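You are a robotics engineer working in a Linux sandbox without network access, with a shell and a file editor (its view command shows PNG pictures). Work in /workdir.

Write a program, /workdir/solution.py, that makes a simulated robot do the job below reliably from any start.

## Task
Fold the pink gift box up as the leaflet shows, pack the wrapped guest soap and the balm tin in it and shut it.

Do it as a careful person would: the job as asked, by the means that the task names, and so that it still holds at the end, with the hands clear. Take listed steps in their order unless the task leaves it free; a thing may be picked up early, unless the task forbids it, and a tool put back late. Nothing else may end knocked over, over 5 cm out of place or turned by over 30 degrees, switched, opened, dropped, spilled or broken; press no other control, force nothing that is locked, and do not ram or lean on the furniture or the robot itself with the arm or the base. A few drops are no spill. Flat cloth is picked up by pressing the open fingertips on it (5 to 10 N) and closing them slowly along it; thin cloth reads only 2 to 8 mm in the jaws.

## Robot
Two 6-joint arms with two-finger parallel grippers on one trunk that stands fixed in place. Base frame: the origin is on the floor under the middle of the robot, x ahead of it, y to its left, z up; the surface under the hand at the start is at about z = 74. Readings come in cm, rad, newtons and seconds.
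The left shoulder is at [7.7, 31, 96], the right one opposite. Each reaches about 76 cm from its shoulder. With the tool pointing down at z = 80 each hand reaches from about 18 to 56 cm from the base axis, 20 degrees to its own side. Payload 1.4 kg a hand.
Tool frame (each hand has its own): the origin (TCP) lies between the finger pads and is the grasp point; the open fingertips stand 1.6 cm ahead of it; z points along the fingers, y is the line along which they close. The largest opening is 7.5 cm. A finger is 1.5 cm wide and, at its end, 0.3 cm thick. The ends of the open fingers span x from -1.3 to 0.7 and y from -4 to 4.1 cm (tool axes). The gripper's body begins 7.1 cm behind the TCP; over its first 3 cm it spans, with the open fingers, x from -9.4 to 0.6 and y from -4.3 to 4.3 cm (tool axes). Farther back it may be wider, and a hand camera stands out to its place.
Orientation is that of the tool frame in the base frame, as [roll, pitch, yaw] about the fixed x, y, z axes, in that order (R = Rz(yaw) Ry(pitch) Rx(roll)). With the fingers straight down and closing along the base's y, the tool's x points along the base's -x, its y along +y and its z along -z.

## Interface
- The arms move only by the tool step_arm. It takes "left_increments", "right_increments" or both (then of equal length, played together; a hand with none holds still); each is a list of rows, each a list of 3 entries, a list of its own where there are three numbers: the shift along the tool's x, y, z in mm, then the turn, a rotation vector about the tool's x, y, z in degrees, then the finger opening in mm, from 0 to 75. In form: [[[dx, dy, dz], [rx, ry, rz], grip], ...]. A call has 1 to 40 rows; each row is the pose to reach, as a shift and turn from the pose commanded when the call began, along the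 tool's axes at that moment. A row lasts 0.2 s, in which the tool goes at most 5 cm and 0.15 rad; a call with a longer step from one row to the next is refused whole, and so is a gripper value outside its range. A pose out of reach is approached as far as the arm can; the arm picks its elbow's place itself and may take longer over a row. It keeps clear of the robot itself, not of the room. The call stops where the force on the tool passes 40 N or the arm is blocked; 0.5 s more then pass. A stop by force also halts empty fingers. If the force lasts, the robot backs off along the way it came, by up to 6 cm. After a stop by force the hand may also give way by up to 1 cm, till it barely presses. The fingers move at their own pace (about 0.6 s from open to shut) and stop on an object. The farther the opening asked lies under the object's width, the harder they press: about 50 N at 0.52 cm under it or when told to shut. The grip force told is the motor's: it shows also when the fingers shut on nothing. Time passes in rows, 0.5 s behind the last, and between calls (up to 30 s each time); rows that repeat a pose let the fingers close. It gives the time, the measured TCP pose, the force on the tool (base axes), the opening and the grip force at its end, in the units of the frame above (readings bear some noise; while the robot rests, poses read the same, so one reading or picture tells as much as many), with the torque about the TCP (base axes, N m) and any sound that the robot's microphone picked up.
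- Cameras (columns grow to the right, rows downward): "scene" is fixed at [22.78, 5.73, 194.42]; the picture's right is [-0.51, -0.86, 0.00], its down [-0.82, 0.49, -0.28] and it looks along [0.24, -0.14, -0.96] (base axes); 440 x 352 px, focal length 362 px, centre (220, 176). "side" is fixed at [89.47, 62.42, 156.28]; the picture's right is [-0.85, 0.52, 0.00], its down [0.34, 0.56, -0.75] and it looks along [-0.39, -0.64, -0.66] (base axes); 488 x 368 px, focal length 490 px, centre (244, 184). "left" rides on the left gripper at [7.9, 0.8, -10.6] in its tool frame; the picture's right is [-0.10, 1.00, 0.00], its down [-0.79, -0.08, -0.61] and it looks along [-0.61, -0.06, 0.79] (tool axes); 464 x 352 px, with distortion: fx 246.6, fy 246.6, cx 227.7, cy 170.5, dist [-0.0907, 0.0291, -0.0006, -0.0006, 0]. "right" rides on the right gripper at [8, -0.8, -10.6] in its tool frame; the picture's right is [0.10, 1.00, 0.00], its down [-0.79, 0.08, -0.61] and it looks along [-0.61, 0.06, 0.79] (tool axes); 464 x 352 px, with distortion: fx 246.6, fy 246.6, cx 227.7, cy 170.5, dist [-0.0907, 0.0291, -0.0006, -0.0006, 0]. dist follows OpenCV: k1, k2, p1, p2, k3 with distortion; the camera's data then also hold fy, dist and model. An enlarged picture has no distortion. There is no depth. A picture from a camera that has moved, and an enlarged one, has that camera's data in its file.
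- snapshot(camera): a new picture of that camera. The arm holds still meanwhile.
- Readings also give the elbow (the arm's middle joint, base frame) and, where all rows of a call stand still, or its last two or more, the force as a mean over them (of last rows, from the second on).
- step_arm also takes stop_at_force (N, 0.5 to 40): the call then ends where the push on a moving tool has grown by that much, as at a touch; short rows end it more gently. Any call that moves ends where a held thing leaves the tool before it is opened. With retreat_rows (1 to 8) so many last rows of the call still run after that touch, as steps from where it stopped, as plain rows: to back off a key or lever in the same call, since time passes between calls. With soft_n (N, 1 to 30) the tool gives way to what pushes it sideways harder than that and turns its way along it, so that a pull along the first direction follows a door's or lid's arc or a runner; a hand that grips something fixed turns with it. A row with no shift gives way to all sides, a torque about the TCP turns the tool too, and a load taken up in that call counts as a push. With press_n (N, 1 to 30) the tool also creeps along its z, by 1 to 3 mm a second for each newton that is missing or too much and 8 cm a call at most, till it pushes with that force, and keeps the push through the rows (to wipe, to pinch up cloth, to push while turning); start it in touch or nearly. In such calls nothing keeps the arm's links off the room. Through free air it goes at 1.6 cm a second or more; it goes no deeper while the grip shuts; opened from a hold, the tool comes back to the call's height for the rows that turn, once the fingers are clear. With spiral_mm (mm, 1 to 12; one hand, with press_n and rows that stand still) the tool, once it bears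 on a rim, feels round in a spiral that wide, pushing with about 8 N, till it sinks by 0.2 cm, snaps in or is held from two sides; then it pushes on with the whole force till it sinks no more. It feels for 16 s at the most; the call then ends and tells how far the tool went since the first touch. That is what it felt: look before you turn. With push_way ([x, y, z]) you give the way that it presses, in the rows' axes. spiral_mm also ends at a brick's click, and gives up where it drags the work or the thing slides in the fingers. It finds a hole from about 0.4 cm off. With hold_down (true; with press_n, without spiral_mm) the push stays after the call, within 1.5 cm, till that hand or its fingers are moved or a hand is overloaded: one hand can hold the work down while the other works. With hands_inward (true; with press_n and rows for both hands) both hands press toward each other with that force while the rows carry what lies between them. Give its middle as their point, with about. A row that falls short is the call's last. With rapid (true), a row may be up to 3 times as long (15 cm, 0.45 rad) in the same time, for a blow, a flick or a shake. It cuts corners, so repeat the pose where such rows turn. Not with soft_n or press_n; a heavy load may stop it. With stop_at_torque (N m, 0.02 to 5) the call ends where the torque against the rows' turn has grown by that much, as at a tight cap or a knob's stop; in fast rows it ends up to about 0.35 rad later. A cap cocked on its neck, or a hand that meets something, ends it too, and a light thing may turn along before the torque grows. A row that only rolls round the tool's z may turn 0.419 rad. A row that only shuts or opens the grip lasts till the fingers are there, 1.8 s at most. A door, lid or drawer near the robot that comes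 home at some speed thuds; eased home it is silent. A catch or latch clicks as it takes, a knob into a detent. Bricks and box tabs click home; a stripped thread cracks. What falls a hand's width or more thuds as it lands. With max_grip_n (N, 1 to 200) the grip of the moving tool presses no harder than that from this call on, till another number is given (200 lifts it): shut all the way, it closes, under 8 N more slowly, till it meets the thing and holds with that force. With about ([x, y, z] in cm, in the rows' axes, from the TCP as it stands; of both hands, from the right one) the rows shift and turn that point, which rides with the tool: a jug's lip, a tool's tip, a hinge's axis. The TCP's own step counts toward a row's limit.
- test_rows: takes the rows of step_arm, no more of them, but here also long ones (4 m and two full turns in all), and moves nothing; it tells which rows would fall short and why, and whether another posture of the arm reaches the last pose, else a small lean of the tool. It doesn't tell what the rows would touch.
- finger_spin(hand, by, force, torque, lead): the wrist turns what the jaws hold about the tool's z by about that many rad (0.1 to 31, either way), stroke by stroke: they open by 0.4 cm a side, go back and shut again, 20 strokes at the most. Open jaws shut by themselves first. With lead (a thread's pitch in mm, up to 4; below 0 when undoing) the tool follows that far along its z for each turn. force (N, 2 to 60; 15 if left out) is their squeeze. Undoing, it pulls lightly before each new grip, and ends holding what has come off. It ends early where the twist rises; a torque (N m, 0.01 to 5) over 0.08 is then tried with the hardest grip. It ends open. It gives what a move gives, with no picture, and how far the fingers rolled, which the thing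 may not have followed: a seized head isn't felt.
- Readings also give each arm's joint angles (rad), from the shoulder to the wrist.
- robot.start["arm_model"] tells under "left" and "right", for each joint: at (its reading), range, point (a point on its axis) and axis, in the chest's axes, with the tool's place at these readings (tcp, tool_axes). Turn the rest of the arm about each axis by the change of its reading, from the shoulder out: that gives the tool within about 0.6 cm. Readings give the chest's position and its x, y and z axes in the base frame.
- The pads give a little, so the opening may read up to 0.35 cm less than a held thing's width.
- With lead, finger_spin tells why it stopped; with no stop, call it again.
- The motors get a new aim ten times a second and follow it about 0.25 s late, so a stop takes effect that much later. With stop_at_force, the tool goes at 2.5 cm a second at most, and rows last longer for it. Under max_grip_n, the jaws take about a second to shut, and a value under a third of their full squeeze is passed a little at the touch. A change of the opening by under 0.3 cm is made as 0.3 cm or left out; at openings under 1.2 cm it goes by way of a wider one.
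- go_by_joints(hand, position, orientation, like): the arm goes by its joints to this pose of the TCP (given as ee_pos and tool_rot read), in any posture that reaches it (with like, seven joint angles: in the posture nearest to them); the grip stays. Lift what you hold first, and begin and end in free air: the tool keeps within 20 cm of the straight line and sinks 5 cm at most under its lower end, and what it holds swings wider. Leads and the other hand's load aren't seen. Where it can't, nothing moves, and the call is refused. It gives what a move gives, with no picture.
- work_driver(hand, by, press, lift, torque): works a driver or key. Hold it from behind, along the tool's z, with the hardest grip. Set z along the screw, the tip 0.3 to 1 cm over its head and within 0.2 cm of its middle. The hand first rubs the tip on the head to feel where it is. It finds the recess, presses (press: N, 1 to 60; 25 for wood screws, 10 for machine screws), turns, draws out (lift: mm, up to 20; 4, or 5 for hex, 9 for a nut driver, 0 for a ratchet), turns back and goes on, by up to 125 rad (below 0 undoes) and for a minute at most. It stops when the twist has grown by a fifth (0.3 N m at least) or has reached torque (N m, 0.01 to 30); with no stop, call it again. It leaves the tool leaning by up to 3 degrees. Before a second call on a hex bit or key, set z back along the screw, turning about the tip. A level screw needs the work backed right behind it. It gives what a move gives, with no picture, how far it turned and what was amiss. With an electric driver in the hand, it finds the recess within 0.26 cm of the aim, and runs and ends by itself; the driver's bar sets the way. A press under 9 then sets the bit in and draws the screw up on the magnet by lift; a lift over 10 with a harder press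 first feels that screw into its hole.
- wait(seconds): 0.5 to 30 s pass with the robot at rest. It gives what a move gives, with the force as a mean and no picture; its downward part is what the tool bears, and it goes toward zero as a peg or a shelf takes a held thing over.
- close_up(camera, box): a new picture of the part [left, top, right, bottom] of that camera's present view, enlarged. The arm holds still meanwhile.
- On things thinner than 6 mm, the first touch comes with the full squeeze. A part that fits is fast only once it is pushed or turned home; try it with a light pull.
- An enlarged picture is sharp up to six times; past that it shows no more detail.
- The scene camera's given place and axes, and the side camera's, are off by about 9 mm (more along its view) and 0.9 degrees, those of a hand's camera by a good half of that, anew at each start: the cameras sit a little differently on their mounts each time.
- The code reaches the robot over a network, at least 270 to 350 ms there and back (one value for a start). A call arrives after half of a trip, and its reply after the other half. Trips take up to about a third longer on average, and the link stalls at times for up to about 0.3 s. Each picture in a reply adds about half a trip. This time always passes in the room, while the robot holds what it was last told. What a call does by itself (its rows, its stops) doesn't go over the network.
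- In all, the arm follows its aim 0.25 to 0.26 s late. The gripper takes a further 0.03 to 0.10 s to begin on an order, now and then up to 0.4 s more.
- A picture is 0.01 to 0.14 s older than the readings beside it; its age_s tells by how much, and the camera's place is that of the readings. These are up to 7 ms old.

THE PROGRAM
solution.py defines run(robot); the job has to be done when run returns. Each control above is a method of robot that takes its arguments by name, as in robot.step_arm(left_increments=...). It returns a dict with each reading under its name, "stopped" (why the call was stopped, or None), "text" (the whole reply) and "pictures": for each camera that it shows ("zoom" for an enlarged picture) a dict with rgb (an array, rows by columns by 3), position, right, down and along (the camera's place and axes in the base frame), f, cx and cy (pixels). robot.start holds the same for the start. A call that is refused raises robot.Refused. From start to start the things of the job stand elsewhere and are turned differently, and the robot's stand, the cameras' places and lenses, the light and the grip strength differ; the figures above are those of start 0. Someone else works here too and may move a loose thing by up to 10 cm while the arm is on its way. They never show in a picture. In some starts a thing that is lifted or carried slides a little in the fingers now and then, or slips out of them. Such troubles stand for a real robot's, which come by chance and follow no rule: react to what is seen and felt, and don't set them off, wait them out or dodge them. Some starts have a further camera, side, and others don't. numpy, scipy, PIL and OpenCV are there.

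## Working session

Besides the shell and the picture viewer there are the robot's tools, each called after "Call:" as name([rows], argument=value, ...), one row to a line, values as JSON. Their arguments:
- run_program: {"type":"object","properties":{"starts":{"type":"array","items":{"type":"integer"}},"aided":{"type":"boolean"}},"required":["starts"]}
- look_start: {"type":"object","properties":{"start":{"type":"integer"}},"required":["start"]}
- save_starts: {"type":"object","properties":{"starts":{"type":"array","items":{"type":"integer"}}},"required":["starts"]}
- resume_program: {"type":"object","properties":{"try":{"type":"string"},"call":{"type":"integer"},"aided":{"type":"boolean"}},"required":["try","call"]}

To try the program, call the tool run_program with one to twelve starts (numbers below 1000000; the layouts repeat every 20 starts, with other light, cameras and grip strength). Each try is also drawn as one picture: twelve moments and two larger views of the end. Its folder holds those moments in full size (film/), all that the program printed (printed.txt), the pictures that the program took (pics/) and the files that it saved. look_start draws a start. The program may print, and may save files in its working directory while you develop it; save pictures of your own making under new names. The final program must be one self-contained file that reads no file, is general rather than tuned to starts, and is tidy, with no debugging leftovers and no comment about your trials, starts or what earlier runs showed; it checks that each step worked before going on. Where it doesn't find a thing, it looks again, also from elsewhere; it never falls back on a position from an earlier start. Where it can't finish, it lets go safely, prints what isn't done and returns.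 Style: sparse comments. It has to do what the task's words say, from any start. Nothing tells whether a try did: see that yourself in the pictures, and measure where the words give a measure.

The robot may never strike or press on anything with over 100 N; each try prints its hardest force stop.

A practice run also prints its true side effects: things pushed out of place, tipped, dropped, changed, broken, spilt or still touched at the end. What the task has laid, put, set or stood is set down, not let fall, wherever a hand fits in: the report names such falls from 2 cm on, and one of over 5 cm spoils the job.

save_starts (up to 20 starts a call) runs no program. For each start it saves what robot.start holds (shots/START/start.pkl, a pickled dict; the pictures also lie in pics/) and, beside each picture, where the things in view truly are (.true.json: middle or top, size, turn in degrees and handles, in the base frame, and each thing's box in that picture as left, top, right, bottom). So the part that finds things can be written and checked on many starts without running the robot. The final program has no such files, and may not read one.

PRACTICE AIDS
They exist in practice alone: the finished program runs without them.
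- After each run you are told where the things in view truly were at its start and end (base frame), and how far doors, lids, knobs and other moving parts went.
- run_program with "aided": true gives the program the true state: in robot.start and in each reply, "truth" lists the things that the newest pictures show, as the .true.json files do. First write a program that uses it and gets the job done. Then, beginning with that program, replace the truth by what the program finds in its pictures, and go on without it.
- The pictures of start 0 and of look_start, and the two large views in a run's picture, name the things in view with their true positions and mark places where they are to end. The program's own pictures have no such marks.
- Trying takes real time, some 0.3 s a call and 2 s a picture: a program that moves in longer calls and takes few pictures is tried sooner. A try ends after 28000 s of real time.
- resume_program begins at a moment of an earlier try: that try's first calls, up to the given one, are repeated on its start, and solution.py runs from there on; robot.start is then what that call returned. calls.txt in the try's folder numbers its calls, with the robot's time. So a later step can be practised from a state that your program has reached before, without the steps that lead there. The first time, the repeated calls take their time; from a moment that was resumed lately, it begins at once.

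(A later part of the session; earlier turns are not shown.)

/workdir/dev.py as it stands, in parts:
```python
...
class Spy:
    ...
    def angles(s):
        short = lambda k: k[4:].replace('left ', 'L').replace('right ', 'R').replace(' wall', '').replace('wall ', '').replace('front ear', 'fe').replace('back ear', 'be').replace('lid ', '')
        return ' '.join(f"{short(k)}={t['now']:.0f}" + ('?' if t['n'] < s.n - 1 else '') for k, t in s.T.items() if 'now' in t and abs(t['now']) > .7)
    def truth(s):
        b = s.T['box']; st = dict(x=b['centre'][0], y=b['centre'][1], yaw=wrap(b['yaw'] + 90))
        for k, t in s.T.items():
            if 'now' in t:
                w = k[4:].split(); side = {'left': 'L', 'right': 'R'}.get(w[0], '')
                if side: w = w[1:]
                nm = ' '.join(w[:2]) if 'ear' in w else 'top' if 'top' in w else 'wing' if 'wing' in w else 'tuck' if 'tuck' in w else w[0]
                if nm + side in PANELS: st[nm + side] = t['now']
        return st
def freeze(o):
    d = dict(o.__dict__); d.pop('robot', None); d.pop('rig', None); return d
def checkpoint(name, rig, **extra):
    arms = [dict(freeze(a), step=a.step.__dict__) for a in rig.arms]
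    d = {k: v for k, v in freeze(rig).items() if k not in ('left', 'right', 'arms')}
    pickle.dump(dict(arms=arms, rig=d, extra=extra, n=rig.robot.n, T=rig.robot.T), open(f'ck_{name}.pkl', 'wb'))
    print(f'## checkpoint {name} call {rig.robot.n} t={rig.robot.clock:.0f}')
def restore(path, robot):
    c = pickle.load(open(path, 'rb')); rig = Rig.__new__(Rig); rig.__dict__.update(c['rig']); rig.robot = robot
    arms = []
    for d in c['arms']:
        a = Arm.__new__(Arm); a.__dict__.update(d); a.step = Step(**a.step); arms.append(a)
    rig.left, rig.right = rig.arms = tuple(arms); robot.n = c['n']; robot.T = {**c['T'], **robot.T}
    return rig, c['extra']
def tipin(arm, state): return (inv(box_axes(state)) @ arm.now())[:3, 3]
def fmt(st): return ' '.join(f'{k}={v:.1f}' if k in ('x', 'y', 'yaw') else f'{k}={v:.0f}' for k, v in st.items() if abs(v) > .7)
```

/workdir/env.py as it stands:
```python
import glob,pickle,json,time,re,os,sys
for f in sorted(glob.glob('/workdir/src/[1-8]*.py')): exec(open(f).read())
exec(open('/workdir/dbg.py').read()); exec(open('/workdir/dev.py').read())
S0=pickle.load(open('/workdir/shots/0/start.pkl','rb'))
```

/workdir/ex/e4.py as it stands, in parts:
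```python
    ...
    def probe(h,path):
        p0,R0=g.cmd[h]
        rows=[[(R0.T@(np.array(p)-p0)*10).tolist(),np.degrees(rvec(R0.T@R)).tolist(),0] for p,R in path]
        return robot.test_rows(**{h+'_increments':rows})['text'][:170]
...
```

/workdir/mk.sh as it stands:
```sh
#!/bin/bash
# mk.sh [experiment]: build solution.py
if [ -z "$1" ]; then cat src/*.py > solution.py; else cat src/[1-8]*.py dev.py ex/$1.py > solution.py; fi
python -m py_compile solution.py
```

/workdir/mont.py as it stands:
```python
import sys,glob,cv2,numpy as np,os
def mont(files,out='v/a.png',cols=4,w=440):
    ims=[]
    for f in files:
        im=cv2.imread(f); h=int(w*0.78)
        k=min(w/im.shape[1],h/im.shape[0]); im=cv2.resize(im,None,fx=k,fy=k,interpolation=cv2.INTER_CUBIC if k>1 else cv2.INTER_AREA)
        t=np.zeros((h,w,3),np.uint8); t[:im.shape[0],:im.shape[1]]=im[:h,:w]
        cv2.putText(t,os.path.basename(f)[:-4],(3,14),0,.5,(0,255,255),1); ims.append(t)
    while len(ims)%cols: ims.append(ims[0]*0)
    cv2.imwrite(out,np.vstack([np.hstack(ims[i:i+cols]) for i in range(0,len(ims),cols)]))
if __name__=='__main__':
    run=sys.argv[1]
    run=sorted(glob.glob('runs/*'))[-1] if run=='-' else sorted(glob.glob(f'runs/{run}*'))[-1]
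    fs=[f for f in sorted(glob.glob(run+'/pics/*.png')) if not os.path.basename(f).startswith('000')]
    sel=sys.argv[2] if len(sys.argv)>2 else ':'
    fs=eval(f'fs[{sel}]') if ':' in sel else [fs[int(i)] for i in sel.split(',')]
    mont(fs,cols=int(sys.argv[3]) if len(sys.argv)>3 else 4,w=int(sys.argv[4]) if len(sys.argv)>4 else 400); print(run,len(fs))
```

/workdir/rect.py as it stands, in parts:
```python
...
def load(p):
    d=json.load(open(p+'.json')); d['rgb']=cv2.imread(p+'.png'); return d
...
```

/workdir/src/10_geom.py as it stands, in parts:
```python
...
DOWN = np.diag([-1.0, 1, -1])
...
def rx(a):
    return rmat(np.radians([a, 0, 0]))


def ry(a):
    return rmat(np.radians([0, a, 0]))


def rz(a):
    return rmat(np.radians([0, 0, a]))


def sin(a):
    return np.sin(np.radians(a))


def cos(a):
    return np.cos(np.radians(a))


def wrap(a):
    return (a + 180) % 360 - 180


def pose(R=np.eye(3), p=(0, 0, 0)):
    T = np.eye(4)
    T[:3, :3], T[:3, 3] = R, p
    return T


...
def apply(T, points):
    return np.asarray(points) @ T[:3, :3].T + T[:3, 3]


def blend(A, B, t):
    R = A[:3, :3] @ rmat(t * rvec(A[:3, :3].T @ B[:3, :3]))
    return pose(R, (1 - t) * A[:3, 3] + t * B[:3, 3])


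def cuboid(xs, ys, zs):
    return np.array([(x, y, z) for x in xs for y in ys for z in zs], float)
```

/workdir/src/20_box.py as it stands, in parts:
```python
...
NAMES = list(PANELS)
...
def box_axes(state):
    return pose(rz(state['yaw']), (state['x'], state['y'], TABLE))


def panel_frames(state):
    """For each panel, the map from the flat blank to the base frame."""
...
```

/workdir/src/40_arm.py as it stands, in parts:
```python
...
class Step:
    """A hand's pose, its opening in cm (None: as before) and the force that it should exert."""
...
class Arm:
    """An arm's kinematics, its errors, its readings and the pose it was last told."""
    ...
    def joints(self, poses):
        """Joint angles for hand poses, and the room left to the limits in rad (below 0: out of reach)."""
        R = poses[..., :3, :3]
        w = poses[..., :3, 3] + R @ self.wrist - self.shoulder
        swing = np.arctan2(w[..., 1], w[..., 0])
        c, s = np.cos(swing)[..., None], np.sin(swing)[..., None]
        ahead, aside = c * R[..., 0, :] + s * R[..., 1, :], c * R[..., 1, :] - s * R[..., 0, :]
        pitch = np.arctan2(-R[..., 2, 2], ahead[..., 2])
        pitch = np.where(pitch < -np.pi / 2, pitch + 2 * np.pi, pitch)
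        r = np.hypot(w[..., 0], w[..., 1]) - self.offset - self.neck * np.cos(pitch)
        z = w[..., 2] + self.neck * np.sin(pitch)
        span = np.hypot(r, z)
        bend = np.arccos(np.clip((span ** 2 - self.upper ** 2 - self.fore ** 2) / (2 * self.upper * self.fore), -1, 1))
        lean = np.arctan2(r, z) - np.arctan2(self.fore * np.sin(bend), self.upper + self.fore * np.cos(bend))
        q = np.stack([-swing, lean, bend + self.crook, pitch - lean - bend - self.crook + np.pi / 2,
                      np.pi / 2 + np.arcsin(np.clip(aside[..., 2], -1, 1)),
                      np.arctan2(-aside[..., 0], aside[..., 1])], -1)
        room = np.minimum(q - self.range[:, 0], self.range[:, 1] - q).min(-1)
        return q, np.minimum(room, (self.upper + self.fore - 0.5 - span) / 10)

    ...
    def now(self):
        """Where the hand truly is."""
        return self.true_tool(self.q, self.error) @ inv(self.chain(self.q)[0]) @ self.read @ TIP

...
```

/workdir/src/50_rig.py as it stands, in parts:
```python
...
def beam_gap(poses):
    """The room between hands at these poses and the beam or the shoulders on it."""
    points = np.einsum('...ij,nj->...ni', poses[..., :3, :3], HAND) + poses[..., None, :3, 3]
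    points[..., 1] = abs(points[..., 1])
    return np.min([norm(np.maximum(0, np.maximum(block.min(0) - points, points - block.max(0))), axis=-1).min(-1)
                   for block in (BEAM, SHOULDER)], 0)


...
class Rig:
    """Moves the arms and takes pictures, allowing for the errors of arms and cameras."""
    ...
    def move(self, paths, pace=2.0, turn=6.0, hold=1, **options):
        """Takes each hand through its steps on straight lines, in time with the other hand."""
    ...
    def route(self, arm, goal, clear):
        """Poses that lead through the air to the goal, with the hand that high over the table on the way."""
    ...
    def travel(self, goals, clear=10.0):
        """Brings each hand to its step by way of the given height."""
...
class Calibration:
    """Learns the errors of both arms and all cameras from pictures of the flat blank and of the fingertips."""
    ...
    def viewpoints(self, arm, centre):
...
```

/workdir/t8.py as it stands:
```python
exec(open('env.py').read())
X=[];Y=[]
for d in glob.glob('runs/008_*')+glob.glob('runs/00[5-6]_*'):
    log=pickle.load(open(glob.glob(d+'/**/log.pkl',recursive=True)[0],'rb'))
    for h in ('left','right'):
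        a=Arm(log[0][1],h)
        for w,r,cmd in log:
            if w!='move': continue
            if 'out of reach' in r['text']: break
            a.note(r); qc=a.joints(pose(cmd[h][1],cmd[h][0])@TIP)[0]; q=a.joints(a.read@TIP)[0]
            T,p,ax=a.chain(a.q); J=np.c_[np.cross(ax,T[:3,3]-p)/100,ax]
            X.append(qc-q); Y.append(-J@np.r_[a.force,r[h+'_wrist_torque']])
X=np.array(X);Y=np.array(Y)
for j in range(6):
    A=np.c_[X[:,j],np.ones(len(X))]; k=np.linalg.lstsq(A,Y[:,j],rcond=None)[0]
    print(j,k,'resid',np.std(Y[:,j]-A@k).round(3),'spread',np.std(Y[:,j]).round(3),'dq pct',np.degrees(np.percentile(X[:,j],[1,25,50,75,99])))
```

```bash
cd /workdir && cat > t9.py <<'E'
exec(open('env.py').read())
class R: start=S0
rig=Rig(R); c=Calibration(rig)
for T in c.viewpoints(rig.right,np.array([36.2,-17.5,74])): print(T[:3,3],np.degrees(rig.right.joints(T)[0]),beam_gap(T),apply(T,[8,0,-12.2]))
E
python t9.py; tail -3 runs/011_start4/calls.txt | cut -c1-300; ls runs/011_start4/film
```

```text
[ 27.06 -22.74  86.25] [-10.82   1.62 127.12  49.37  99.82  -0.98] 3.781033083742464 [ 19.18 -26.23  98.03]
[ 31.17 -18.25  86.21] [-27.    -2.88 131.2   33.71  81.07 -25.58] 3.6414376780513953 [ 19.48 -18.25  94.93]
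[ 33.79 -21.89  82.68] [  7.71  16.82 128.98  27.6  130.59   1.62] 4.658357751361158 [ 23.79 -28.72  90.82]
[ 32.9  -24.98  81.26] [ -6.07  25.21 111.4   52.1  105.77  41.46] 9.666871040357448 [ 29.45 -33.81  92.35]
[ 35.38 -26.7   82.25] [-13.13   6.2  132.54  30.38  92.53  76.19] 12.01139359503864 [ 33.26 -35.72  93.52]
[ 34.45 -30.19  81.21] [ 12.33   3.95 140.36  25.55 121.81  95.39] 10.446199898697365 [ 31.29 -43.01  87.41]
[ 33.76 -27.97  80.56] [ 12.2    4.83 143.8   15.39 126.81  60.49] 5.170605993217244 [ 25.82 -39.43  84.86]
21 63.1 s snapshot
22 66.3 s step_arm
23 67.3 s step_arm
00_0s.png
01_6s.png
02_6s.png
03_13s.png
04_22s.png
05_30s.png
06_30s.png
07_38s.png
08_47s.png
09_59s.png
10_66s.png
11_68s.png
```

```bash
cd /workdir && python -c "
from mont import mont
import glob
mont(sorted(glob.glob('runs/011_start4/film/*.png'))[-4:],cols=4,w=440)"; python - <<'E'
import json,glob
for f in sorted(glob.glob('/workdir/runs/011_start4/pics/*right.json')): 
    j=json.load(open(f)); print(f[-14:],{k:j[k] for k in j if k in('position','along')})
E
```

```text
000_right.json {'position': [28.07, -17.07, 105.98], 'along': [0.6049, 0.0651, -0.7937]}
007_right.json {'position': [19.22, -24.99, 98.35], 'along': [0.5981, 0.302, -0.7424]}
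014_right.json {'position': [11.21, -16.36, 99.33], 'along': [0.8295, 0.0795, -0.5529]}
017_right.json {'position': [19.3, -27.21, 96.97], 'along': [0.704, 0.4768, -0.5263]}
020_right.json {'position': [27.24, -32.27, 92.45], 'along': [0.1997, 0.6826, -0.7031]}
024_right.json {'position': [31.41, -33.39, 93.37], 'along': [0.0379, 0.6897, -0.7232]}
028_right.json {'position': [29.13, -41.17, 87.66], 'along': [0.1169, 0.9129, -0.3911]}
```

View /workdir/v/a.png

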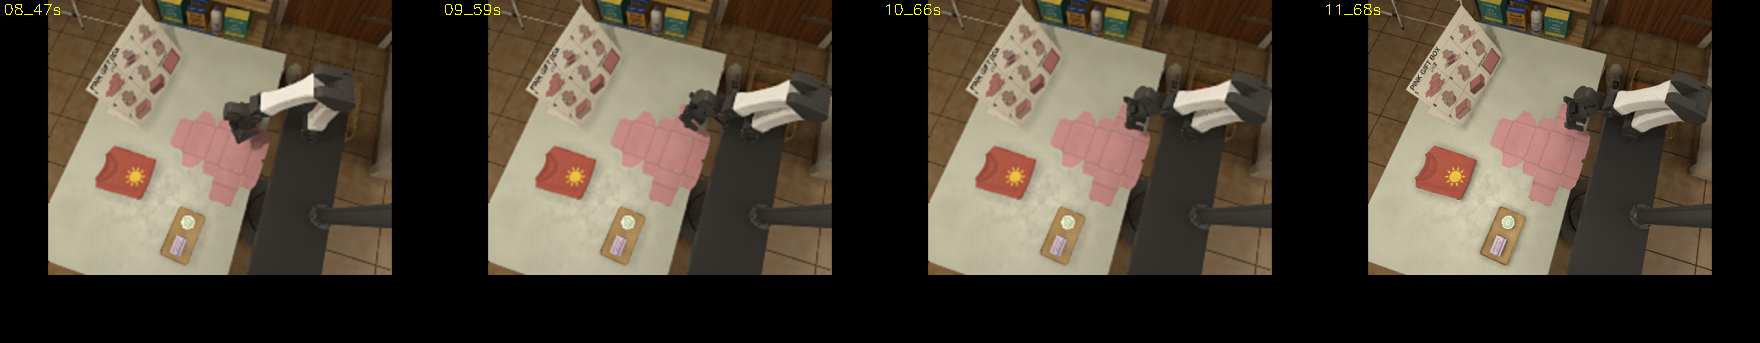

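```bash
cd /workdir && cat > t7.py <<'E'
exec(open('env.py').read())
out=pickle.load(open('runs/010_start4/probe.pkl','rb'))
arms={h:Arm(S0,h) for h in('left','right')}
ok=[];bad=[]
for h,P,t in out:
    m=re.search(r'row (\d+): ([^;]*)',t); n=int(m[1])-1 if m else len(P)
    Q=np.degrees(arms[h].joints(P)[0]); G=beam_gap(P)
    ok+=list(np.c_[Q,G][:n])
    if m: bad.append(np.r_[Q[n],G[n]])
ok=np.array(ok);bad=np.array(bad)
print(np.histogram(ok[:,2],range(120,180,5))[0],np.histogram(bad[:,2],range(120,180,5))[0]); print(bad[bad[:,2]>150][:8]); print(ok[ok[:,2]>158][:5])
E
python t7.py
```

```text
[762 818 775 682 577 463 336 192 167 100  38] [11 15 27 26 46 37 45 20 19 10 16]
[[  3.69 -68.74 160.18  57.57 139.58  56.39   0.  ]
 [ -5.41   0.45 151.9   32.7  102.83 -46.94   0.  ]
 [-47.23  27.29 154.49 -25.82  46.25  18.78   0.  ]
 [-35.32  -3.82 155.12  16.1   90.22  87.54   0.  ]
 [ 24.48 -21.1  169.34   2.63  75.15 -60.96   0.04]
 [ 57.51  -6.71 156.1   17.97 127.38 107.84   0.76]
 [-23.25  -4.37 152.24  34.59  70.18 -67.8    0.  ]
 [  7.67  -3.38 162.5   12.98  85.23 -39.69   0.  ]]
[[  1.99 -50.22 158.64  38.92 138.68  54.18   0.  ]
 [  2.19 -53.93 159.25  42.22 138.79  54.44   0.  ]
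 [  2.44 -57.69 159.72  45.74 138.92  54.75   0.  ]
 [  2.75 -61.44 160.03  49.48 139.09  55.16   0.  ]
 [  3.15 -65.14 160.19  53.43 139.3   55.68   0.  ]]
```

```bash
cd /workdir && cat > t9.py <<'E'
exec(open('env.py').read())
class R: start=S0
rig=Rig(R); c=Calibration(rig); a=rig.right
V=c.viewpoints(a,np.array([34,-15.5,74]))
a.step=Step(V[-2],7.5)
for T in [V[-2]]+rig.route(a,V[-1],7): print(T[:3,3],np.degrees(a.joints(T)[0]),'%.1f'%beam_gap(T),apply(T,[8,0,-12.2]))
E
python t9.py; grep -h "right_ee_pos\|right_joint" runs/011_start4/*.txt | tail -2; ls runs/011_start4 runs/011_start4/pics | head -40
```

```text
[ 32.25 -28.19  81.21] [  8.42  -1.98 146.6   22.89 121.04  90.9 ] 8.2 [ 29.09 -41.01  87.41]
[ 32.25 -28.19  82.21] [  8.42  -3.84 145.4   25.95 121.04  90.9 ] 8.2 [ 29.09 -41.01  88.41]
[ 32.4  -32.03  82.09] [ -8.29  -3.2  145.33  24.54  58.42 -86.41] 8.3 [ 28.6  -19.25  88.01]
[ 32.57 -32.26  81.97] [ -8.18  -2.58 145.28  23.13  57.87 -81.92] 8.3 [ 28.13 -19.56  87.63]
[ 32.73 -32.5   81.87] [ -8.07  -1.95 145.23  21.71  57.33 -77.44] 7.7 [ 27.66 -19.93  87.27]
[ 32.89 -32.78  81.78] [ -7.96  -1.33 145.19  20.3   56.78 -72.95] 7.1 [ 27.21 -20.36  86.93]
[ 33.05 -33.07  81.71] [ -7.86  -0.7  145.14  18.88  56.24 -68.47] 6.5 [ 26.78 -20.84  86.62]
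[ 33.21 -33.38  81.64] [ -7.75  -0.07 145.09  17.46  55.69 -63.98] 5.9 [ 26.37 -21.38  86.33]
[ 33.38 -33.71  81.59] [ -7.64   0.55 145.04  16.05  55.15 -59.49] 5.4 [ 25.99 -21.96  86.08]
[ 33.56 -25.97  81.56] [  7.55   1.16 145.    14.62 125.4   55.01] 5.0 [ 25.62 -37.43  85.86]
[ 33.56 -25.97  80.56] [  7.55   3.18 146.03  11.58 125.4   55.01] 5.0 [ 25.62 -37.43  84.86]
runs/011_start4:
calls.txt
film
film.png
pics
printed.txt
solution.py

runs/011_start4/pics:
000_left.json
000_left.png
000_right.json
000_right.png
000_scene.json
000_scene.png
000_side.json
000_side.png
003_scene.json
003_scene.png
004_zoom.json
004_zoom.png
007_right.json
007_right.png
008_zoom.json
008_zoom.png
009_zoom.json
009_zoom.png
011_zoom.json
011_zoom.png
014_right.json
014_right.png
017_right.json
017_right.png
020_right.json
020_right.png
024_right.json
024_right.png
028_right.json
028_right.png
```

```bash
cd /workdir && python - <<'E'
s=open('src/40_arm.py').read()
s=s.replace("""np.stack([-swing, lean, bend + self.crook, pitch - lean - bend - self.crook + np.pi / 2,
                      np.pi / 2 + np.arcsin(np.clip(aside[..., 2], -1, 1)),
                      np.arctan2(-aside[..., 0], aside[..., 1])], -1)""","""np.stack([-self.side * swing, lean, bend + self.crook, pitch - lean - bend - self.crook + np.pi / 2,
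                      np.pi / 2 + self.side * np.arcsin(np.clip(aside[..., 2], -1, 1)),
                      self.side * np.arctan2(-aside[..., 0], aside[..., 1])], -1)""")
open('src/40_arm.py','w').write(s)
E
python t9.py | head -4; python t8.py; ./mk.sh e6
```

```text
[ 32.25 -28.19  81.21] [ -8.42  -1.98 146.6   22.89  58.96 -90.9 ] 8.2 [ 29.09 -41.01  87.41]
[ 32.25 -28.19  82.21] [ -8.42  -3.84 145.4   25.95  58.96 -90.9 ] 8.2 [ 29.09 -41.01  88.41]
[ 32.4  -28.    82.09] [ -8.33  -3.23 145.36  24.54  58.41 -86.41] 8.3 [ 28.59 -40.77  88.01]
[ 32.57 -27.77  81.98] [ -8.22  -2.6  145.31  23.12  57.87 -81.92] 8.4 [ 28.12 -40.46  87.63]
0 [39.13  0.  ] resid 0.267 spread 0.33 dq pct [-0.43 -0.13  0.01  0.18  0.83]
1 [64.47 -0.17] resid 0.503 spread 1.061 dq pct [-0.71 -0.02  0.26  0.54  3.18]
2 [37.48 -0.08] resid 0.595 spread 0.664 dq pct [-1.22 -0.29  0.01  0.29  0.91]
3 [ 6.34 -0.16] resid 0.419 spread 0.431 dq pct [-3.58 -0.31  0.05  0.32  1.11]
4 [11.54  0.03] resid 0.138 spread 0.219 dq pct [-2.7  -0.17  0.03  0.32  3.09]
5 [ 7.   -0.02] resid 0.075 spread 0.083 dq pct [-0.51 -0.17 -0.    0.19  1.22]
```

Call:
run_program(starts=[4], aided=true)

```text
start 4: the program ran to its end; ended at 122 s after 58 calls; force stops 0; side effects: none; picture: runs/012_start4/film.png
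truly, at the start (base frame, cm): pink gift box middle [32.2, -17.3, 74.1], turned -93.0 degrees; wrapped guest soap middle [43.8, 26.1, 75.4], turned -95.0 degrees; pink gift box inside top [32.6, -17.4, 74.3], turned -93.0 degrees; balm tin middle [43.0, 16.8, 75.3], turned -95.0 degrees; pink gift box back wall middle [41.2, -17.8, 74.1], turned to -0.0 degrees (shut 90.0, open 0.0); pink gift box left inner wall middle [33.1, 2.3, 74.1], turned to 0.0 degrees (shut 90.0, open 0.0); pink gift box left wall top middle [32.9, -1.4, 74.1], turned to 0.0 degrees (shut 90.0, open 0.0); pink gift box left back ear middle [41.6, -6.8, 74.1], turned to 0.0 degrees (shut 90.0, open 0.0); pink gift box left outer wall middle [32.7, -5.1, 74.1], turned to -0.0 degrees (shut 90.0, open 0.0); pink gift box front wall middle [23.1, -16.9, 74.1], turned to -0.0 degrees (shut 90.0, open 0.0); pink gift box right back ear middle [40.5, -28.8, 74.1], turned to 0.0 degrees (shut 90.0, open 0.0); pink gift box right outer wall middle [31.6, -29.6, 74.1], turned to -0.0 degrees (shut 90.0, open 0.0); pink gift box lid middle [50.1, -18.2, 74.1], turned to -0.0 degrees (shut 90.0, open 0.0); pink gift box left front ear middle [23.8, -5.9, 74.1], turned to -0.0 degrees (shut 90.0, open 0.0); pink gift box left lid wing middle [50.6, -8.0, 74.1], turned to 0.0 degrees (shut 90.0, open 0.0); bamboo tray middle [43.4, 22.0, 74.6], turned -95.0 degrees
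truly, at the end (base frame, cm): pink gift box middle [32.3, -17.4, 74.1], turned -94.0 degrees; wrapped guest soap middle [43.8, 26.1, 75.4], turned -95.0 degrees; pink gift box inside top [32.7, -17.4, 74.3], turned -94.0 degrees; balm tin middle [43.0, 16.8, 75.3], turned -95.0 degrees; pink gift box back wall middle [41.3, -18.0, 74.1], turned to -0.0 degrees (shut 90.0, open 0.0); pink gift box right back ear middle [40.4, -28.9, 74.2], turned to 0.0 degrees (shut 90.0, open 0.0); pink gift box right outer wall middle [31.4, -29.6, 74.2], turned to 0.0 degrees (shut 90.0, open 0.0); pink gift box front wall middle [23.3, -16.8, 74.2], turned to 0.1 degrees (shut 90.0, open 0.0); pink gift box left back ear middle [41.9, -7.0, 74.2], turned to 0.0 degrees (shut 90.0, open 0.0); pink gift box left outer wall middle [33.1, -5.1, 74.2], turned to 0.0 degrees (shut 90.0, open 0.0); pink gift box lid middle [50.2, -18.6, 74.2], turned to 0.0 degrees (shut 90.0, open 0.0); pink gift box right wall top middle [31.2, -33.3, 74.2], turned to -0.0 degrees (shut 90.0, open 0.0); pink gift box right front ear middle [22.6, -27.7, 74.2], turned to 0.0 degrees (shut 90.0, open 0.0); pink gift box left front ear middle [24.1, -5.8, 74.2], turned to 0.0 degrees (shut 90.0, open 0.0); pink gift box right lid wing middle [49.5, -28.8, 74.2], turned to 0.0 degrees (shut 90.0, open 0.0); pink gift box left wall top middle [33.3, -1.4, 74.2], turned to 0.0 degrees (shut 90.0, open 0.0)
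truly, parts that move: pink gift box back wall turns from 90 (shut) to 0 (open) degrees: -0 at the start, -0 to -0 on the way, -0 at the end; pink gift box left inner wall turns from 90 (shut) to 0 (open) degrees: 0 at the start, 0 to 0 on the way, -0 at the end; pink gift box left wall top turns from 90 (shut) to 0 (open) degrees: 0 at the start, 0 to 0 on the way, 0 at the end; pink gift box left back ear turns from 90 (shut) to 0 (open) degrees: 0 at the start, 0 to 0 on the way, 0 at the end; pink gift box left outer wall turns from 90 (shut) to 0 (open) degrees: -0 at the start, -0 to -0 on the way, 0 at the end; pink gift box front wall turns from 90 (shut) to 0 (open) degrees: -0 at the start, -0 to 0.1 on the way, 0.1 at the end; pink gift box right back ear turns from 90 (shut) to 0 (open) degrees: 0 at the start, 0 to 0 on the way, 0 at the end; pink gift box right outer wall turns from 90 (shut) to 0 (open) degrees: -0 at the start, -0 to -0 on the way, 0 at the end
x=32.8 y=-16.9 yaw=-2.1 | x=32.2 y=-17.3 yaw=-3.0 misfit 1.07 15 cpu 4
## checkpoint cal call 41 t=70
left [4.  3.  0.3]
0 [3.91 3.04 0.39] [-1.4  1.7  0.6] x=32.2 y=-17.3 yaw=-3.0
4 [3.87 3.11 0.25] [-0.9  0.7  4. ] x=32.2 y=-17.3 yaw=-3.0
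8 [3.86 3.16 0.07] [-0.2  0.   8. ] x=32.2 y=-17.3 yaw=-3.0
12 [ 3.74  3.18 -0.08] [-2.2  2.1 13.1] x=32.2 y=-17.3 yaw=-3.0
0 [4.15 2.9  0.54] [-1.1  0.4  1.1] x=32.2 y=-17.3 yaw=-3.0
right [ 4.  -3.   0.3]
0 [ 3.87 -3.13  0.3 ] [ 0.1 -0.4  1.2] x=32.2 y=-17.3 yaw=-3.0
4 [ 3.89 -3.11  0.22] [-1.1 -0.8  5.4] x=32.2 y=-17.3 yaw=-3.0
8 [ 3.89 -3.22  0.1 ] [-1.9 -0.2  9.3] x=32.2 y=-17.3 yaw=-3.0
12 [ 3.87 -3.29  0.06] [-0.5 -0.2 13.4] x=32.2 y=-17.3 yaw=-3.0
0 [ 3.86 -2.98  0.35] [-1.6  0.   0.6] x=32.2 y=-17.3 yaw=-3.0
drag [0.23 0.57 0.19] [3.2 1.2 5.5] x=32.3 y=-17.4 yaw=-4.0
off x=32.3 y=-17.4 yaw=-4.0
## checkpoint drag call 58 t=122
```

```bash
cd /workdir
python - <<'E'
s=open('dev.py').read()
s=s.replace("        return st\ndef freeze","""        F = panel_frames(dict(st, x=0, y=0, yaw=0)); A = [0j]; B = [complex(*b['centre'][:2])]
        for k, i, c in (('lid', 'lid', (17.92, 0)), ('left inner wall', 'innerL', (0, 19.66)), ('right inner wall', 'innerR', (0, -19.66)), ('left outer wall', 'outerL', (0, 12.24)), ('right outer wall', 'outerR', (0, -12.24)), ('front wall', 'front', (-9.05, 0)), ('back wall', 'back', (9.05, 0))):
            t = s.T.get('box ' + k)
            if t and t['n'] == b['n'] and i in ('outerL', 'outerR', 'front', 'back'): A.append(complex(*apply(F[NAMES.index(i)], (*c, 0))[:2])); B.append(complex(*t['centre'][:2]))
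        if len(A) > 2:
            A = np.array(A); B = np.array(B); r = np.sum((B - B.mean()) * np.conj(A - A.mean())); st['yaw'] += np.clip(wrap(np.degrees(np.angle(r)) - st['yaw']), -.5, .5)
        return st
    def box(s):
        st = s.truth(); T = s.T['gauge']['T'] @ box_axes(st)
        return dict(st, x=T[0, 3], y=T[1, 3], yaw=np.degrees(np.arctan2(T[1, 0], T[0, 0])))
    def set_gauge(s, box): s.T['gauge'] = dict(T=box_axes(box) @ inv(box_axes(s.truth())))
def freeze""")
open('dev.py','w').write(s)
E
cat > ex/e8.py <<'E'
def run(robot):
    robot=Spy(robot); rig,ex=restore('/workdir/runs/012_start4/ck_cal.pkl',robot); robot.set_gauge(ex['box'])
    arm=rig.right
    for name,R,grip,F in (('shut vert',DOWN,0,6),('shut +x30',ry(-30)@DOWN,0,6),('shut -x25',ry(25)@DOWN,0,6),('open +x30',ry(-30)@DOWN,7.5,6),('shut y40',rx(40)@DOWN,0,6),('open -x30',ry(30)@DOWN,7.5,6),('open vert light',DOWN,7.5,2.5),('open +x8',ry(-8)@DOWN,7.5,6)):
        b0=robot.box(); P=apply(box_axes(b0),(8,0,.3)); P[2]+=.6*abs(R[2,0])
        rig.travel({arm:Step(pose(R,P+(0,0,1.5)),grip)},3)
        rig.move({arm:[Step(pose(R,P)),Step(pose(R,P),force=(0,0,-F)),Step(pose(R,P+(0,-3.5,0)),force=(0,0,-F))]},pace=.5,hold=2)
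        b=robot.box(); print(name,'hand',arm.now()[:3,3]-P,'box %.1f %.1f'%(b['x']-b0['x'],b['y']-b0['y']),arm.force)
        rig.move({arm:[Step(pose(R,P+(0,-3.5,2)))]})
E
./mk.sh e8
```

```text
(no output)
```

Call:
resume_program(try="012_start4", call=41, aided=true)

```text
start 4: the program crashed; ended at 119 s after 17 calls; force stops 0; side effects: none; picture: runs/013_start4/film.png
truly, at the start (base frame, cm): pink gift box middle [32.2, -17.3, 74.1], turned -93.0 degrees; wrapped guest soap middle [43.8, 26.1, 75.4], turned -95.0 degrees; pink gift box inside top [32.6, -17.4, 74.3], turned -93.0 degrees; balm tin middle [43.0, 16.8, 75.3], turned -95.0 degrees; pink gift box back wall middle [41.2, -17.8, 74.1], turned to -0.0 degrees (shut 90.0, open 0.0); pink gift box left inner wall middle [33.1, 2.3, 74.1], turned to 0.0 degrees (shut 90.0, open 0.0); pink gift box left wall top middle [32.9, -1.4, 74.1], turned to 0.0 degrees (shut 90.0, open 0.0); pink gift box left back ear middle [41.6, -6.8, 74.1], turned to 0.0 degrees (shut 90.0, open 0.0); pink gift box left outer wall middle [32.7, -5.1, 74.1], turned to -0.0 degrees (shut 90.0, open 0.0); pink gift box front wall middle [23.1, -16.9, 74.1], turned to -0.0 degrees (shut 90.0, open 0.0); pink gift box right back ear middle [40.5, -28.8, 74.1], turned to 0.0 degrees (shut 90.0, open 0.0); pink gift box right outer wall middle [31.6, -29.6, 74.1], turned to -0.0 degrees (shut 90.0, open 0.0); pink gift box lid middle [50.1, -18.2, 74.1], turned to -0.0 degrees (shut 90.0, open 0.0); pink gift box left front ear middle [23.8, -5.9, 74.1], turned to -0.0 degrees (shut 90.0, open 0.0); pink gift box left lid wing middle [50.6, -8.0, 74.1], turned to 0.0 degrees (shut 90.0, open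 0.0); bamboo tray middle [43.4, 22.0, 74.6], turned -95.0 degrees
truly, at the end (base frame, cm): pink gift box middle [32.3, -26.2, 74.2], turned -95.0 degrees; wrapped guest soap middle [43.8, 26.1, 75.4], turned -95.0 degrees; pink gift box inside top [32.7, -26.2, 74.3], turned -95.0 degrees; balm tin middle [43.0, 16.8, 75.3], turned -95.0 degrees; pink gift box back wall middle [41.3, -27.0, 74.1], turned to 0.0 degrees (shut 90.0, open 0.0); pink gift box right back ear middle [40.2, -37.9, 74.2], turned to 0.1 degrees (shut 90.0, open 0.0); pink gift box lid middle [50.2, -27.8, 74.2], turned to 0.0 degrees (shut 90.0, open 0.0); pink gift box left back ear middle [42.1, -16.0, 74.2], turned to 0.1 degrees (shut 90.0, open 0.0); pink gift box right outer wall middle [31.2, -38.4, 74.2], turned to 0.0 degrees (shut 90.0, open 0.0); pink gift box left outer wall middle [33.4, -14.0, 74.2], turned to 0.0 degrees (shut 90.0, open 0.0); pink gift box right lid wing middle [49.2, -38.0, 74.2], turned to 0.1 degrees (shut 90.0, open 0.0); pink gift box left lid wing middle [51.1, -17.6, 74.2], turned to 0.0 degrees (shut 90.0, open 0.0); pink gift box front wall middle [23.3, -25.4, 74.2], turned to -0.0 degrees (shut 90.0, open 0.0); pink gift box right wall top middle [30.9, -42.1, 74.2], turned to 0.0 degrees (shut 90.0, open 0.0); pink gift box left wall top middle [33.7, -10.3, 74.2], turned to 0.0 degrees (shut 90.0, open 0.0); pink gift box right front ear middle [22.4, -36.4, 74.2], turned to 0.1 degrees (shut 90.0, open 0.0)
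truly, parts that move: pink gift box back wall turns from 90 (shut) to 0 (open) degrees: -0 at the start, -0 to -0 on the way, 0 at the end; pink gift box left inner wall turns from 90 (shut) to 0 (open) degrees: 0 at the start, 0 to 0 on the way, 0 at the end; pink gift box left wall top turns from 90 (shut) to 0 (open) degrees: 0 at the start, 0 to 0 on the way, 0 at the end; pink gift box left back ear turns from 90 (shut) to 0 (open) degrees: 0 at the start, 0 to 0.1 on the way, 0.1 at the end; pink gift box left outer wall turns from 90 (shut) to 0 (open) degrees: -0 at the start, -0 to -0 on the way, 0 at the end; pink gift box front wall turns from 90 (shut) to 0 (open) degrees: -0 at the start, -0 to -0 on the way, -0 at the end; pink gift box right back ear turns from 90 (shut) to 0 (open) degrees: 0 at the start, 0 to 0.1 on the way, 0.1 at the end; pink gift box right outer wall turns from 90 (shut) to 0 (open) degrees: -0 at the start, -0 to 0.1 on the way, 0 at the end
shut vert hand [ 0.3  -1.79 -0.16] box 0.1 -1.3 [1.9 3.3 6.2]
shut +x30 hand [-0.11 -1.77 -0.2 ] box 0.0 -1.1 [-0.7  3.1  4.5]
shut -x25 hand [ 0.38 -1.99 -0.15] box -0.1 -1.5 [3.2 3.6 5.3]
open +x30 hand [ 0.1  -2.62 -0.05] box 0.4 -1.9 [2.3 3.1 3.7]
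shut y40 hand [ 0.01 -2.89 -0.12] box -0.2 -2.1 [-1.6  3.5  3.8]
   [57] >> right hand out of reach, approached as far as the arm can: row 9 (row 9: joint 4 at its end (1 is at the shoulder); short by 3.1 cm and 0.035 rad)
   [58] >> right hand out of reach, approached as far as the arm can: row 1 (row 1: joint 4 at its end (1 is at the shoulder); short by 0.5 cm and 0.035 rad)
Traceback (most recent call last):
  File "solution.py", line 812, in run
    rig.travel({arm:Step(pose(R,P+(0,0,1.5)),grip)},3)
    ~~~~~~~~~~^^^^^^^^^^^^^^^^^^^^^^^^^^^^^^^^^^^^^^^^
  File "solution.py", line 629, in travel
    raise Trouble('an arm could not get where it was sent')
<run_path>.Trouble: an arm could not get where it was sent
```

```bash
cd /workdir && cat > ex/e9.py <<'E'
def run(robot):
    robot=Spy(robot); rig,ex=restore('/workdir/runs/012_start4/ck_cal.pkl',robot); robot.set_gauge(ex['box'])
    L,R=rig.arms; box=robot.box(); goal=dict(x=37,y=-17,yaw=-85)
    H={L:(rx(-35)@DOWN,(-3,7,.3)),R:(rx(15)@ry(-15)@DOWN,(18,-5,.3))}
    at=lambda a,B,dz=0: pose(H[a][0],apply(B,H[a][1])+(0,0,dz))
    Bs=[blend(box_axes(box),box_axes(goal),t) for t in np.linspace(0,1,12)]
    rig.travel({a:Step(at(a,Bs[0],2),0) for a in H})
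    paths={}
    for a in H:
        paths[a]=[Step(at(a,Bs[0])),Step(at(a,Bs[0]),force=(0,0,-4))]
        for A,B in zip(Bs,Bs[1:]):
            d=at(a,B)[:3,3]-at(a,A)[:3,3]; paths[a].append(Step(at(a,B),force=2.2*d/norm(d)+(0,0,-4)))
        paths[a]+=[Step(at(a,Bs[-1])),Step(at(a,Bs[-1],3))]
    rig.move(paths,pace=1.0); box=robot.box(); print('dragged',fmt(box))
    checkpoint('drag',rig,box=box)
    B=box_axes(box)
    def S(u,z,tilt,v=0,force=(0,0,0),grip=0): return Step(B@pose(ry(tilt)@rz(90)@DOWN,(u,v,z)),grip,B[:3,:3]@force)
    rig.travel({L:S(-3.5,2.5,-50),R:S(31,2,5)})
    rig.move({L:[S(-3.5,.3,-50),S(-3.5,.3,-50,force=(0,0,-9))],R:[S(31,0,5),S(31,0,5,force=(0,0,-1.5))]},pace=.7)
    rig.move({R:[S(29.1,0,5,force=(-.5,0,-1.))]},pace=.4); print('in',tipin(R,box),R.force,robot.angles())
    def arc(r,a): return 5.65+r*cos(a),r*sin(a)
    for a,r,t in((5,23.4,5),(12,23.3,5),(20,23,10),(28,22.3,20),(35,21,30)):
        rig.move({R:[S(*arc(r,a),t)]},pace=.8); print(a,tipin(R,box),robot.angles())
    rig.robot.snapshot(camera='side')
    for u,z,t in((20,10,45),(16,8,55),(12,5,60),(9.5,4.2,60)):
        rig.move({R:[S(u,z,t)]},pace=1); print(u,z,tipin(R,box),robot.angles())
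    rig.robot.snapshot(camera='side')
    def push(a,r=5):
        u,z=arc(r,a); f=.085*np.radians(a)/r*100; n=np.array([-sin(a),0,cos(a)])
        return S(u-.3*n[0],z-.3*n[2],np.interp(a,[45,90,130,175],[60,45,25,5]),force=f*n)
    for a in (70,90,110,130):
        rig.move({R:[push(a)]},pace=1); print(a,tipin(R,box),robot.angles(),fmt(robot.box())[:26])
    rig.robot.snapshot(camera='side')
    checkpoint('130',rig,box=box)
    rig.move({L:[S(-3.5,.5,-50),S(-9,2,-50),S(-24,3,-50)]}); print('out',robot.angles(),fmt(robot.box())[:26])
    for a in (145,160,170,178):
        rig.move({R:[push(a)]},pace=1); print(a,tipin(R,box),robot.angles(),fmt(robot.box())[:26])
    rig.robot.snapshot(camera='side')
    checkpoint('178',rig,box=box)
    for a in (160,140,120,100,80,60):
        s=push(a); s.force*=max(0,(a-85)/90)*178/a
        rig.move({R:[s]},pace=1); print(a,tipin(R,box),robot.angles(),fmt(robot.box())[:26])
    rig.robot.snapshot(camera='side')
    checkpoint('up',rig,box=box)
E
./mk.sh e9
```

```text
(no output)
```

Call:
resume_program(try="012_start4", call=41, aided=true)

```text
start 4: the program ran to its end; ended at 136 s after 35 calls; force stops 0; side effects: none; picture: runs/014_start4/film.png
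truly, at the start (base frame, cm): pink gift box middle [32.2, -17.3, 74.1], turned -93.0 degrees; wrapped guest soap middle [43.8, 26.1, 75.4], turned -95.0 degrees; pink gift box inside top [32.6, -17.4, 74.3], turned -93.0 degrees; balm tin middle [43.0, 16.8, 75.3], turned -95.0 degrees; pink gift box back wall middle [41.2, -17.8, 74.1], turned to -0.0 degrees (shut 90.0, open 0.0); pink gift box left inner wall middle [33.1, 2.3, 74.1], turned to 0.0 degrees (shut 90.0, open 0.0); pink gift box left wall top middle [32.9, -1.4, 74.1], turned to 0.0 degrees (shut 90.0, open 0.0); pink gift box left back ear middle [41.6, -6.8, 74.1], turned to 0.0 degrees (shut 90.0, open 0.0); pink gift box left outer wall middle [32.7, -5.1, 74.1], turned to -0.0 degrees (shut 90.0, open 0.0); pink gift box front wall middle [23.1, -16.9, 74.1], turned to -0.0 degrees (shut 90.0, open 0.0); pink gift box right back ear middle [40.5, -28.8, 74.1], turned to 0.0 degrees (shut 90.0, open 0.0); pink gift box right outer wall middle [31.6, -29.6, 74.1], turned to -0.0 degrees (shut 90.0, open 0.0); pink gift box lid middle [50.1, -18.2, 74.1], turned to -0.0 degrees (shut 90.0, open 0.0); pink gift box left front ear middle [23.8, -5.9, 74.1], turned to -0.0 degrees (shut 90.0, open 0.0); pink gift box left lid wing middle [50.6, -8.0, 74.1], turned to 0.0 degrees (shut 90.0, open 0.0); bamboo tray middle [43.4, 22.0, 74.6], turned -95.0 degrees
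truly, at the end (base frame, cm): pink gift box middle [34.3, -18.1, 74.2], turned -159.0 degrees; wrapped guest soap middle [43.8, 26.1, 75.4], turned -95.0 degrees; pink gift box inside top [34.5, -18.5, 74.3], turned -159.0 degrees; balm tin middle [43.0, 16.8, 75.3], turned -95.0 degrees; pink gift box back wall middle [37.6, -26.6, 74.1], turned to -0.0 degrees (shut 90.0, open 0.0); pink gift box front wall middle [31.1, -9.7, 74.2], turned to 0.1 degrees (shut 90.0, open 0.0); pink gift box lid middle [40.8, -34.9, 74.2], turned to 0.1 degrees (shut 90.0, open 0.0); pink gift box right back ear middle [27.3, -30.4, 74.2], turned to 0.1 degrees (shut 90.0, open 0.0); pink gift box left back ear middle [47.8, -22.5, 74.2], turned to 0.1 degrees (shut 90.0, open 0.0); pink gift box right front ear middle [20.8, -13.8, 74.2], turned to 0.1 degrees (shut 90.0, open 0.0); pink gift box left front ear middle [41.4, -5.8, 74.2], turned to 0.1 degrees (shut 90.0, open 0.0); pink gift box right lid wing middle [31.2, -38.5, 74.2], turned to 0.0 degrees (shut 90.0, open 0.0); pink gift box left lid wing middle [50.3, -31.2, 74.2], turned to 0.1 degrees (shut 90.0, open 0.0); pink gift box right outer wall middle [22.9, -22.5, 74.2], turned to 0.1 degrees (shut 90.0, open 0.0); pink gift box left outer wall middle [45.7, -13.7, 74.2], turned to 0.0 degrees (shut 90.0, open 0.0); pink gift box tuck flap middle [43.8, -42.8, 74.2], turned to 0.2 degrees (shut 90.0, open 0.0)
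truly, parts that move: pink gift box back wall turns from 90 (shut) to 0 (open) degrees: -0 at the start, -0 to -0 on the way, -0 at the end; pink gift box left inner wall turns from 90 (shut) to 0 (open) degrees: 0 at the start, 0 to 0 on the way, 0 at the end; pink gift box left wall top turns from 90 (shut) to 0 (open) degrees: 0 at the start, 0 to 0 on the way, 0 at the end; pink gift box left back ear turns from 90 (shut) to 0 (open) degrees: 0 at the start, 0 to 0.1 on the way, 0.1 at the end; pink gift box left outer wall turns from 90 (shut) to 0 (open) degrees: -0 at the start, -0 to -0 on the way, 0 at the end; pink gift box front wall turns from 90 (shut) to 0 (open) degrees: -0 at the start, -0 to 0.1 on the way, 0.1 at the end; pink gift box right back ear turns from 90 (shut) to 0 (open) degrees: 0 at the start, 0 to 0.1 on the way, 0.1 at the end; pink gift box right outer wall turns from 90 (shut) to 0 (open) degrees: -0 at the start, -0 to 0.1 on the way, 0.1 at the end
dragged x=35.0 y=-17.9 yaw=-68.3
## checkpoint drag call 44 t=86
in [30.25  0.06  0.07] [10.  -7.4  0.2] 
5 [29.13 -0.46  1.35] 
12 [28.53 -0.45  4.14] 
20 [27.14 -0.11  7.44] 
28 [25.22 -0.1  10.3 ] 
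   [52] >> right hand out of reach, approached as far as the arm can: row 1 (row 1: joint 4 at its end (1 is at the shoulder); short by 0.7 cm and 0.052 rad)
35 [25.22 -0.1  10.31] 
   [54] >> right hand out of reach, approached as far as the arm can: row 1 (row 1: joint 4 at its end (1 is at the shoulder); short by 0.4 cm and 0.052 rad)
20 10 [24.88 -0.26 10.16] 
   [55] >> right hand out of reach, approached as far as the arm can: row 1 (row 1: joint 4 at its end (1 is at the shoulder); short by 0.4 cm and 0.035 rad)
16 8 [24.29 -0.32  9.8 ] 
   [56] >> right hand out of reach, approached as far as the arm can: row 2 (row 2: joint 4 at its end (1 is at the shoulder); short by 0.8 cm and 0.052 rad)
12 5 [23.37 -0.16  9.79] 
   [57] >> right hand out of reach, approached as far as the arm can: row 4 (row 4: joint 4 at its end (1 is at the shoulder); short by 0.9 cm and 0.052 rad)
9.5 4.2 [20.85 -0.46  8.61] 
70 [ 6.58 -0.25  5.12]  x=35.0 y=-17.9 yaw=-68.3
90 [ 4.63 -0.37  5.24]  x=35.0 y=-17.9 yaw=-68.3
110 [ 2.79 -0.43  4.76]  x=35.0 y=-17.9 yaw=-68.3
130 [ 1.24 -0.39  3.67]  x=35.0 y=-17.9 yaw=-68.3
## checkpoint 130 call 63 t=117
   [64] >> left hand out of reach, approached as far as the arm can: row 10 (row 10: the arm would meet the robot's body; short by 1.4 cm and 0.0 rad)
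out  x=34.9 y=-17.7 yaw=-68.3
145 [ 0.61 -0.36  2.64]  x=34.9 y=-17.7 yaw=-68.3
160 [ 0.28 -0.13  1.37]  x=34.9 y=-17.7 yaw=-68.3
170 [ 0.21 -0.16  0.66]  x=34.9 y=-17.7 yaw=-68.3
178 [ 0.42 -0.06  0.19]  x=34.9 y=-17.7 yaw=-68.3
## checkpoint 178 call 69 t=126
160 [ 0.21 -0.69  0.99]  x=34.9 y=-17.7 yaw=-68.3
140 [ 0.87 -0.31  3.1 ]  x=34.9 y=-17.7 yaw=-68.3
120 [ 2.4  -0.19  4.48]  x=34.9 y=-17.7 yaw=-68.3
100 [ 4.41 -0.18  5.19]  x=34.9 y=-17.7 yaw=-68.3
80 [ 6.61 -0.11  4.8 ]  x=34.9 y=-17.7 yaw=-68.3
60 [ 8.11 -0.15  4.04]  x=34.9 y=-17.7 yaw=-68.3
## checkpoint up call 76 t=135
```

```bash
cd /workdir && cat > src/60_bench.py <<'E'
# ---------------------------------------------------------------- where to work
# A plan is a list of phases; a phase gives each hand's steps in the box's axes.

def placed(step, B):
    return Step(B @ step.pose, step.grip, B[:3, :3] @ step.force)


def plan_poses(plan):
    poses = {}
    for phase in plan:
        for arm, steps in phase.items():
            poses.setdefault(arm, []).extend(step.pose for step in steps)
    return {arm: np.array(p) for arm, p in poses.items()}


def flat_pose(B):
    return {'x': B[0, 3], 'y': B[1, 3], 'yaw': np.degrees(np.arctan2(B[1, 0], B[0, 0]))}


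STATIONS = cuboid(range(22, 57, 2), range(-44, 17, 2), range(-130, 71, 10))
STATION_AXES = np.array([box_axes({'x': x, 'y': y, 'yaw': yaw}) for x, y, yaw in STATIONS])


def joint_room(poses, B):
    return np.min([arm.joints(B[..., None, :, :] @ p)[1].min(-1) for arm, p in poses.items()], 0)


E
cat > t10.py <<'E'
exec(open('env.py').read())
class Rb: start=S0
rig=Rig(Rb); L,R=rig.arms
def arc(r,a): return 5.65+r*cos(a),r*sin(a)
for lean in (0,15,30):
    def S(u,z,tilt,v=0,l=lean): return Step(pose(rx(l)@ry(tilt)@rz(90)@DOWN,(u,v,z)))
    plan=[{L:[S(-3.5,3,-50,l=0),S(-3.5,-2,-50,l=0),S(-20,3,-50,l=0)],R:[S(31,2,5,l=0),S(*arc(23,20),10),S(*arc(21,35),30),S(20,10,45),S(16,8,55),S(9.5,4,60),S(5.6,5,45),S(1,.5,5),S(1,6,5)]}]
    P=plan_poses(plan); t=time.time(); room=joint_room(P,STATION_AXES); ok=np.flatnonzero(room>.12)
    ok=[i for i in ok if min(beam_gap(STATION_AXES[i]@p).min() for p in P.values())>3]
    print(lean,len(ok),time.time()-t)
    for yaw in range(-130,71,10):
        s=STATIONS[ok]; s=s[s[:,2]==yaw]
        if len(s): print('  yaw',yaw,len(s),'x',s[:,0].min(),s[:,0].max(),'y',s[:,1].min(),s[:,1].max())
E
python t10.py
```

```text
0 222 0.606358528137207
  yaw -100 85 x 34.0 46.0 y -26.0 12.0
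  yaw -90 103 x 32.0 48.0 y -20.0 14.0
  yaw -80 34 x 36.0 44.0 y -12.0 8.0
15 305 0.6905157566070557
  yaw -100 72 x 36.0 46.0 y -28.0 12.0
  yaw -90 149 x 34.0 52.0 y -24.0 16.0
  yaw -80 81 x 36.0 46.0 y -18.0 16.0
  yaw -70 3 x 42.0 42.0 y -2.0 2.0
30 260 0.6358461380004883
  yaw -100 35 x 38.0 46.0 y -24.0 8.0
  yaw -90 136 x 38.0 52.0 y -26.0 16.0
  yaw -80 86 x 38.0 46.0 y -20.0 16.0
  yaw -70 3 x 42.0 42.0 y -2.0 2.0
```

```bash
cd /workdir && python - <<'E'
s=open('ex/e9.py').read()
a=s.index("    L,R=rig.arms"); b=s.index("    checkpoint('drag'")
s=s[:a]+'''    L,R=rig.arms; box=robot.box(); goal=dict(x=39,y=-17,yaw=-95)
    H={L:(rx(-35)@DOWN,(-3,7,.3)),R:(rx(15)@ry(-15)@DOWN,(18,-5,.3))}
    at=lambda a,B,dz=0: pose(H[a][0],apply(B,H[a][1])+(0,0,dz))
    for _ in range(2):
        Bs=[blend(box_axes(box),box_axes(goal),t) for t in np.linspace(0,1,3+int(abs(goal['yaw']-box['yaw'])/8))]
        rig.travel({a:Step(at(a,Bs[0],2),0) for a in H},2)
        paths={}
        for a in H:
            paths[a]=[Step(at(a,Bs[0])),Step(at(a,Bs[0]),force=(0,0,-4))]
            for A,B in zip(Bs,Bs[1:]):
                d=at(a,B)[:3,3]-at(a,A)[:3,3]; paths[a].append(Step(at(a,B),force=2.2*d/norm(d)+(0,0,-4)))
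            paths[a]+=[Step(at(a,Bs[-1])),Step(at(a,Bs[-1],3))]
        rig.move(paths,pace=1.0); box=robot.box(); print('dragged',fmt(box))
'''+s[b:]
s=s.replace("S(29.1,0,5,force=(-.5,0,-1.))","S(29.5,0,5,force=(-2,0,-.7))").replace("S(-24,3,-50)","S(-21,3,-50)").replace("rz(90)@DOWN,(u,v,z))","rz(90)@DOWN,(u,v,z))").replace("pose(ry(tilt)@","pose(rx(10*(tilt>12))@ry(tilt)@")
open('ex/e9.py','w').write(s)
E
./mk.sh e9
```

```text
(no output)
```

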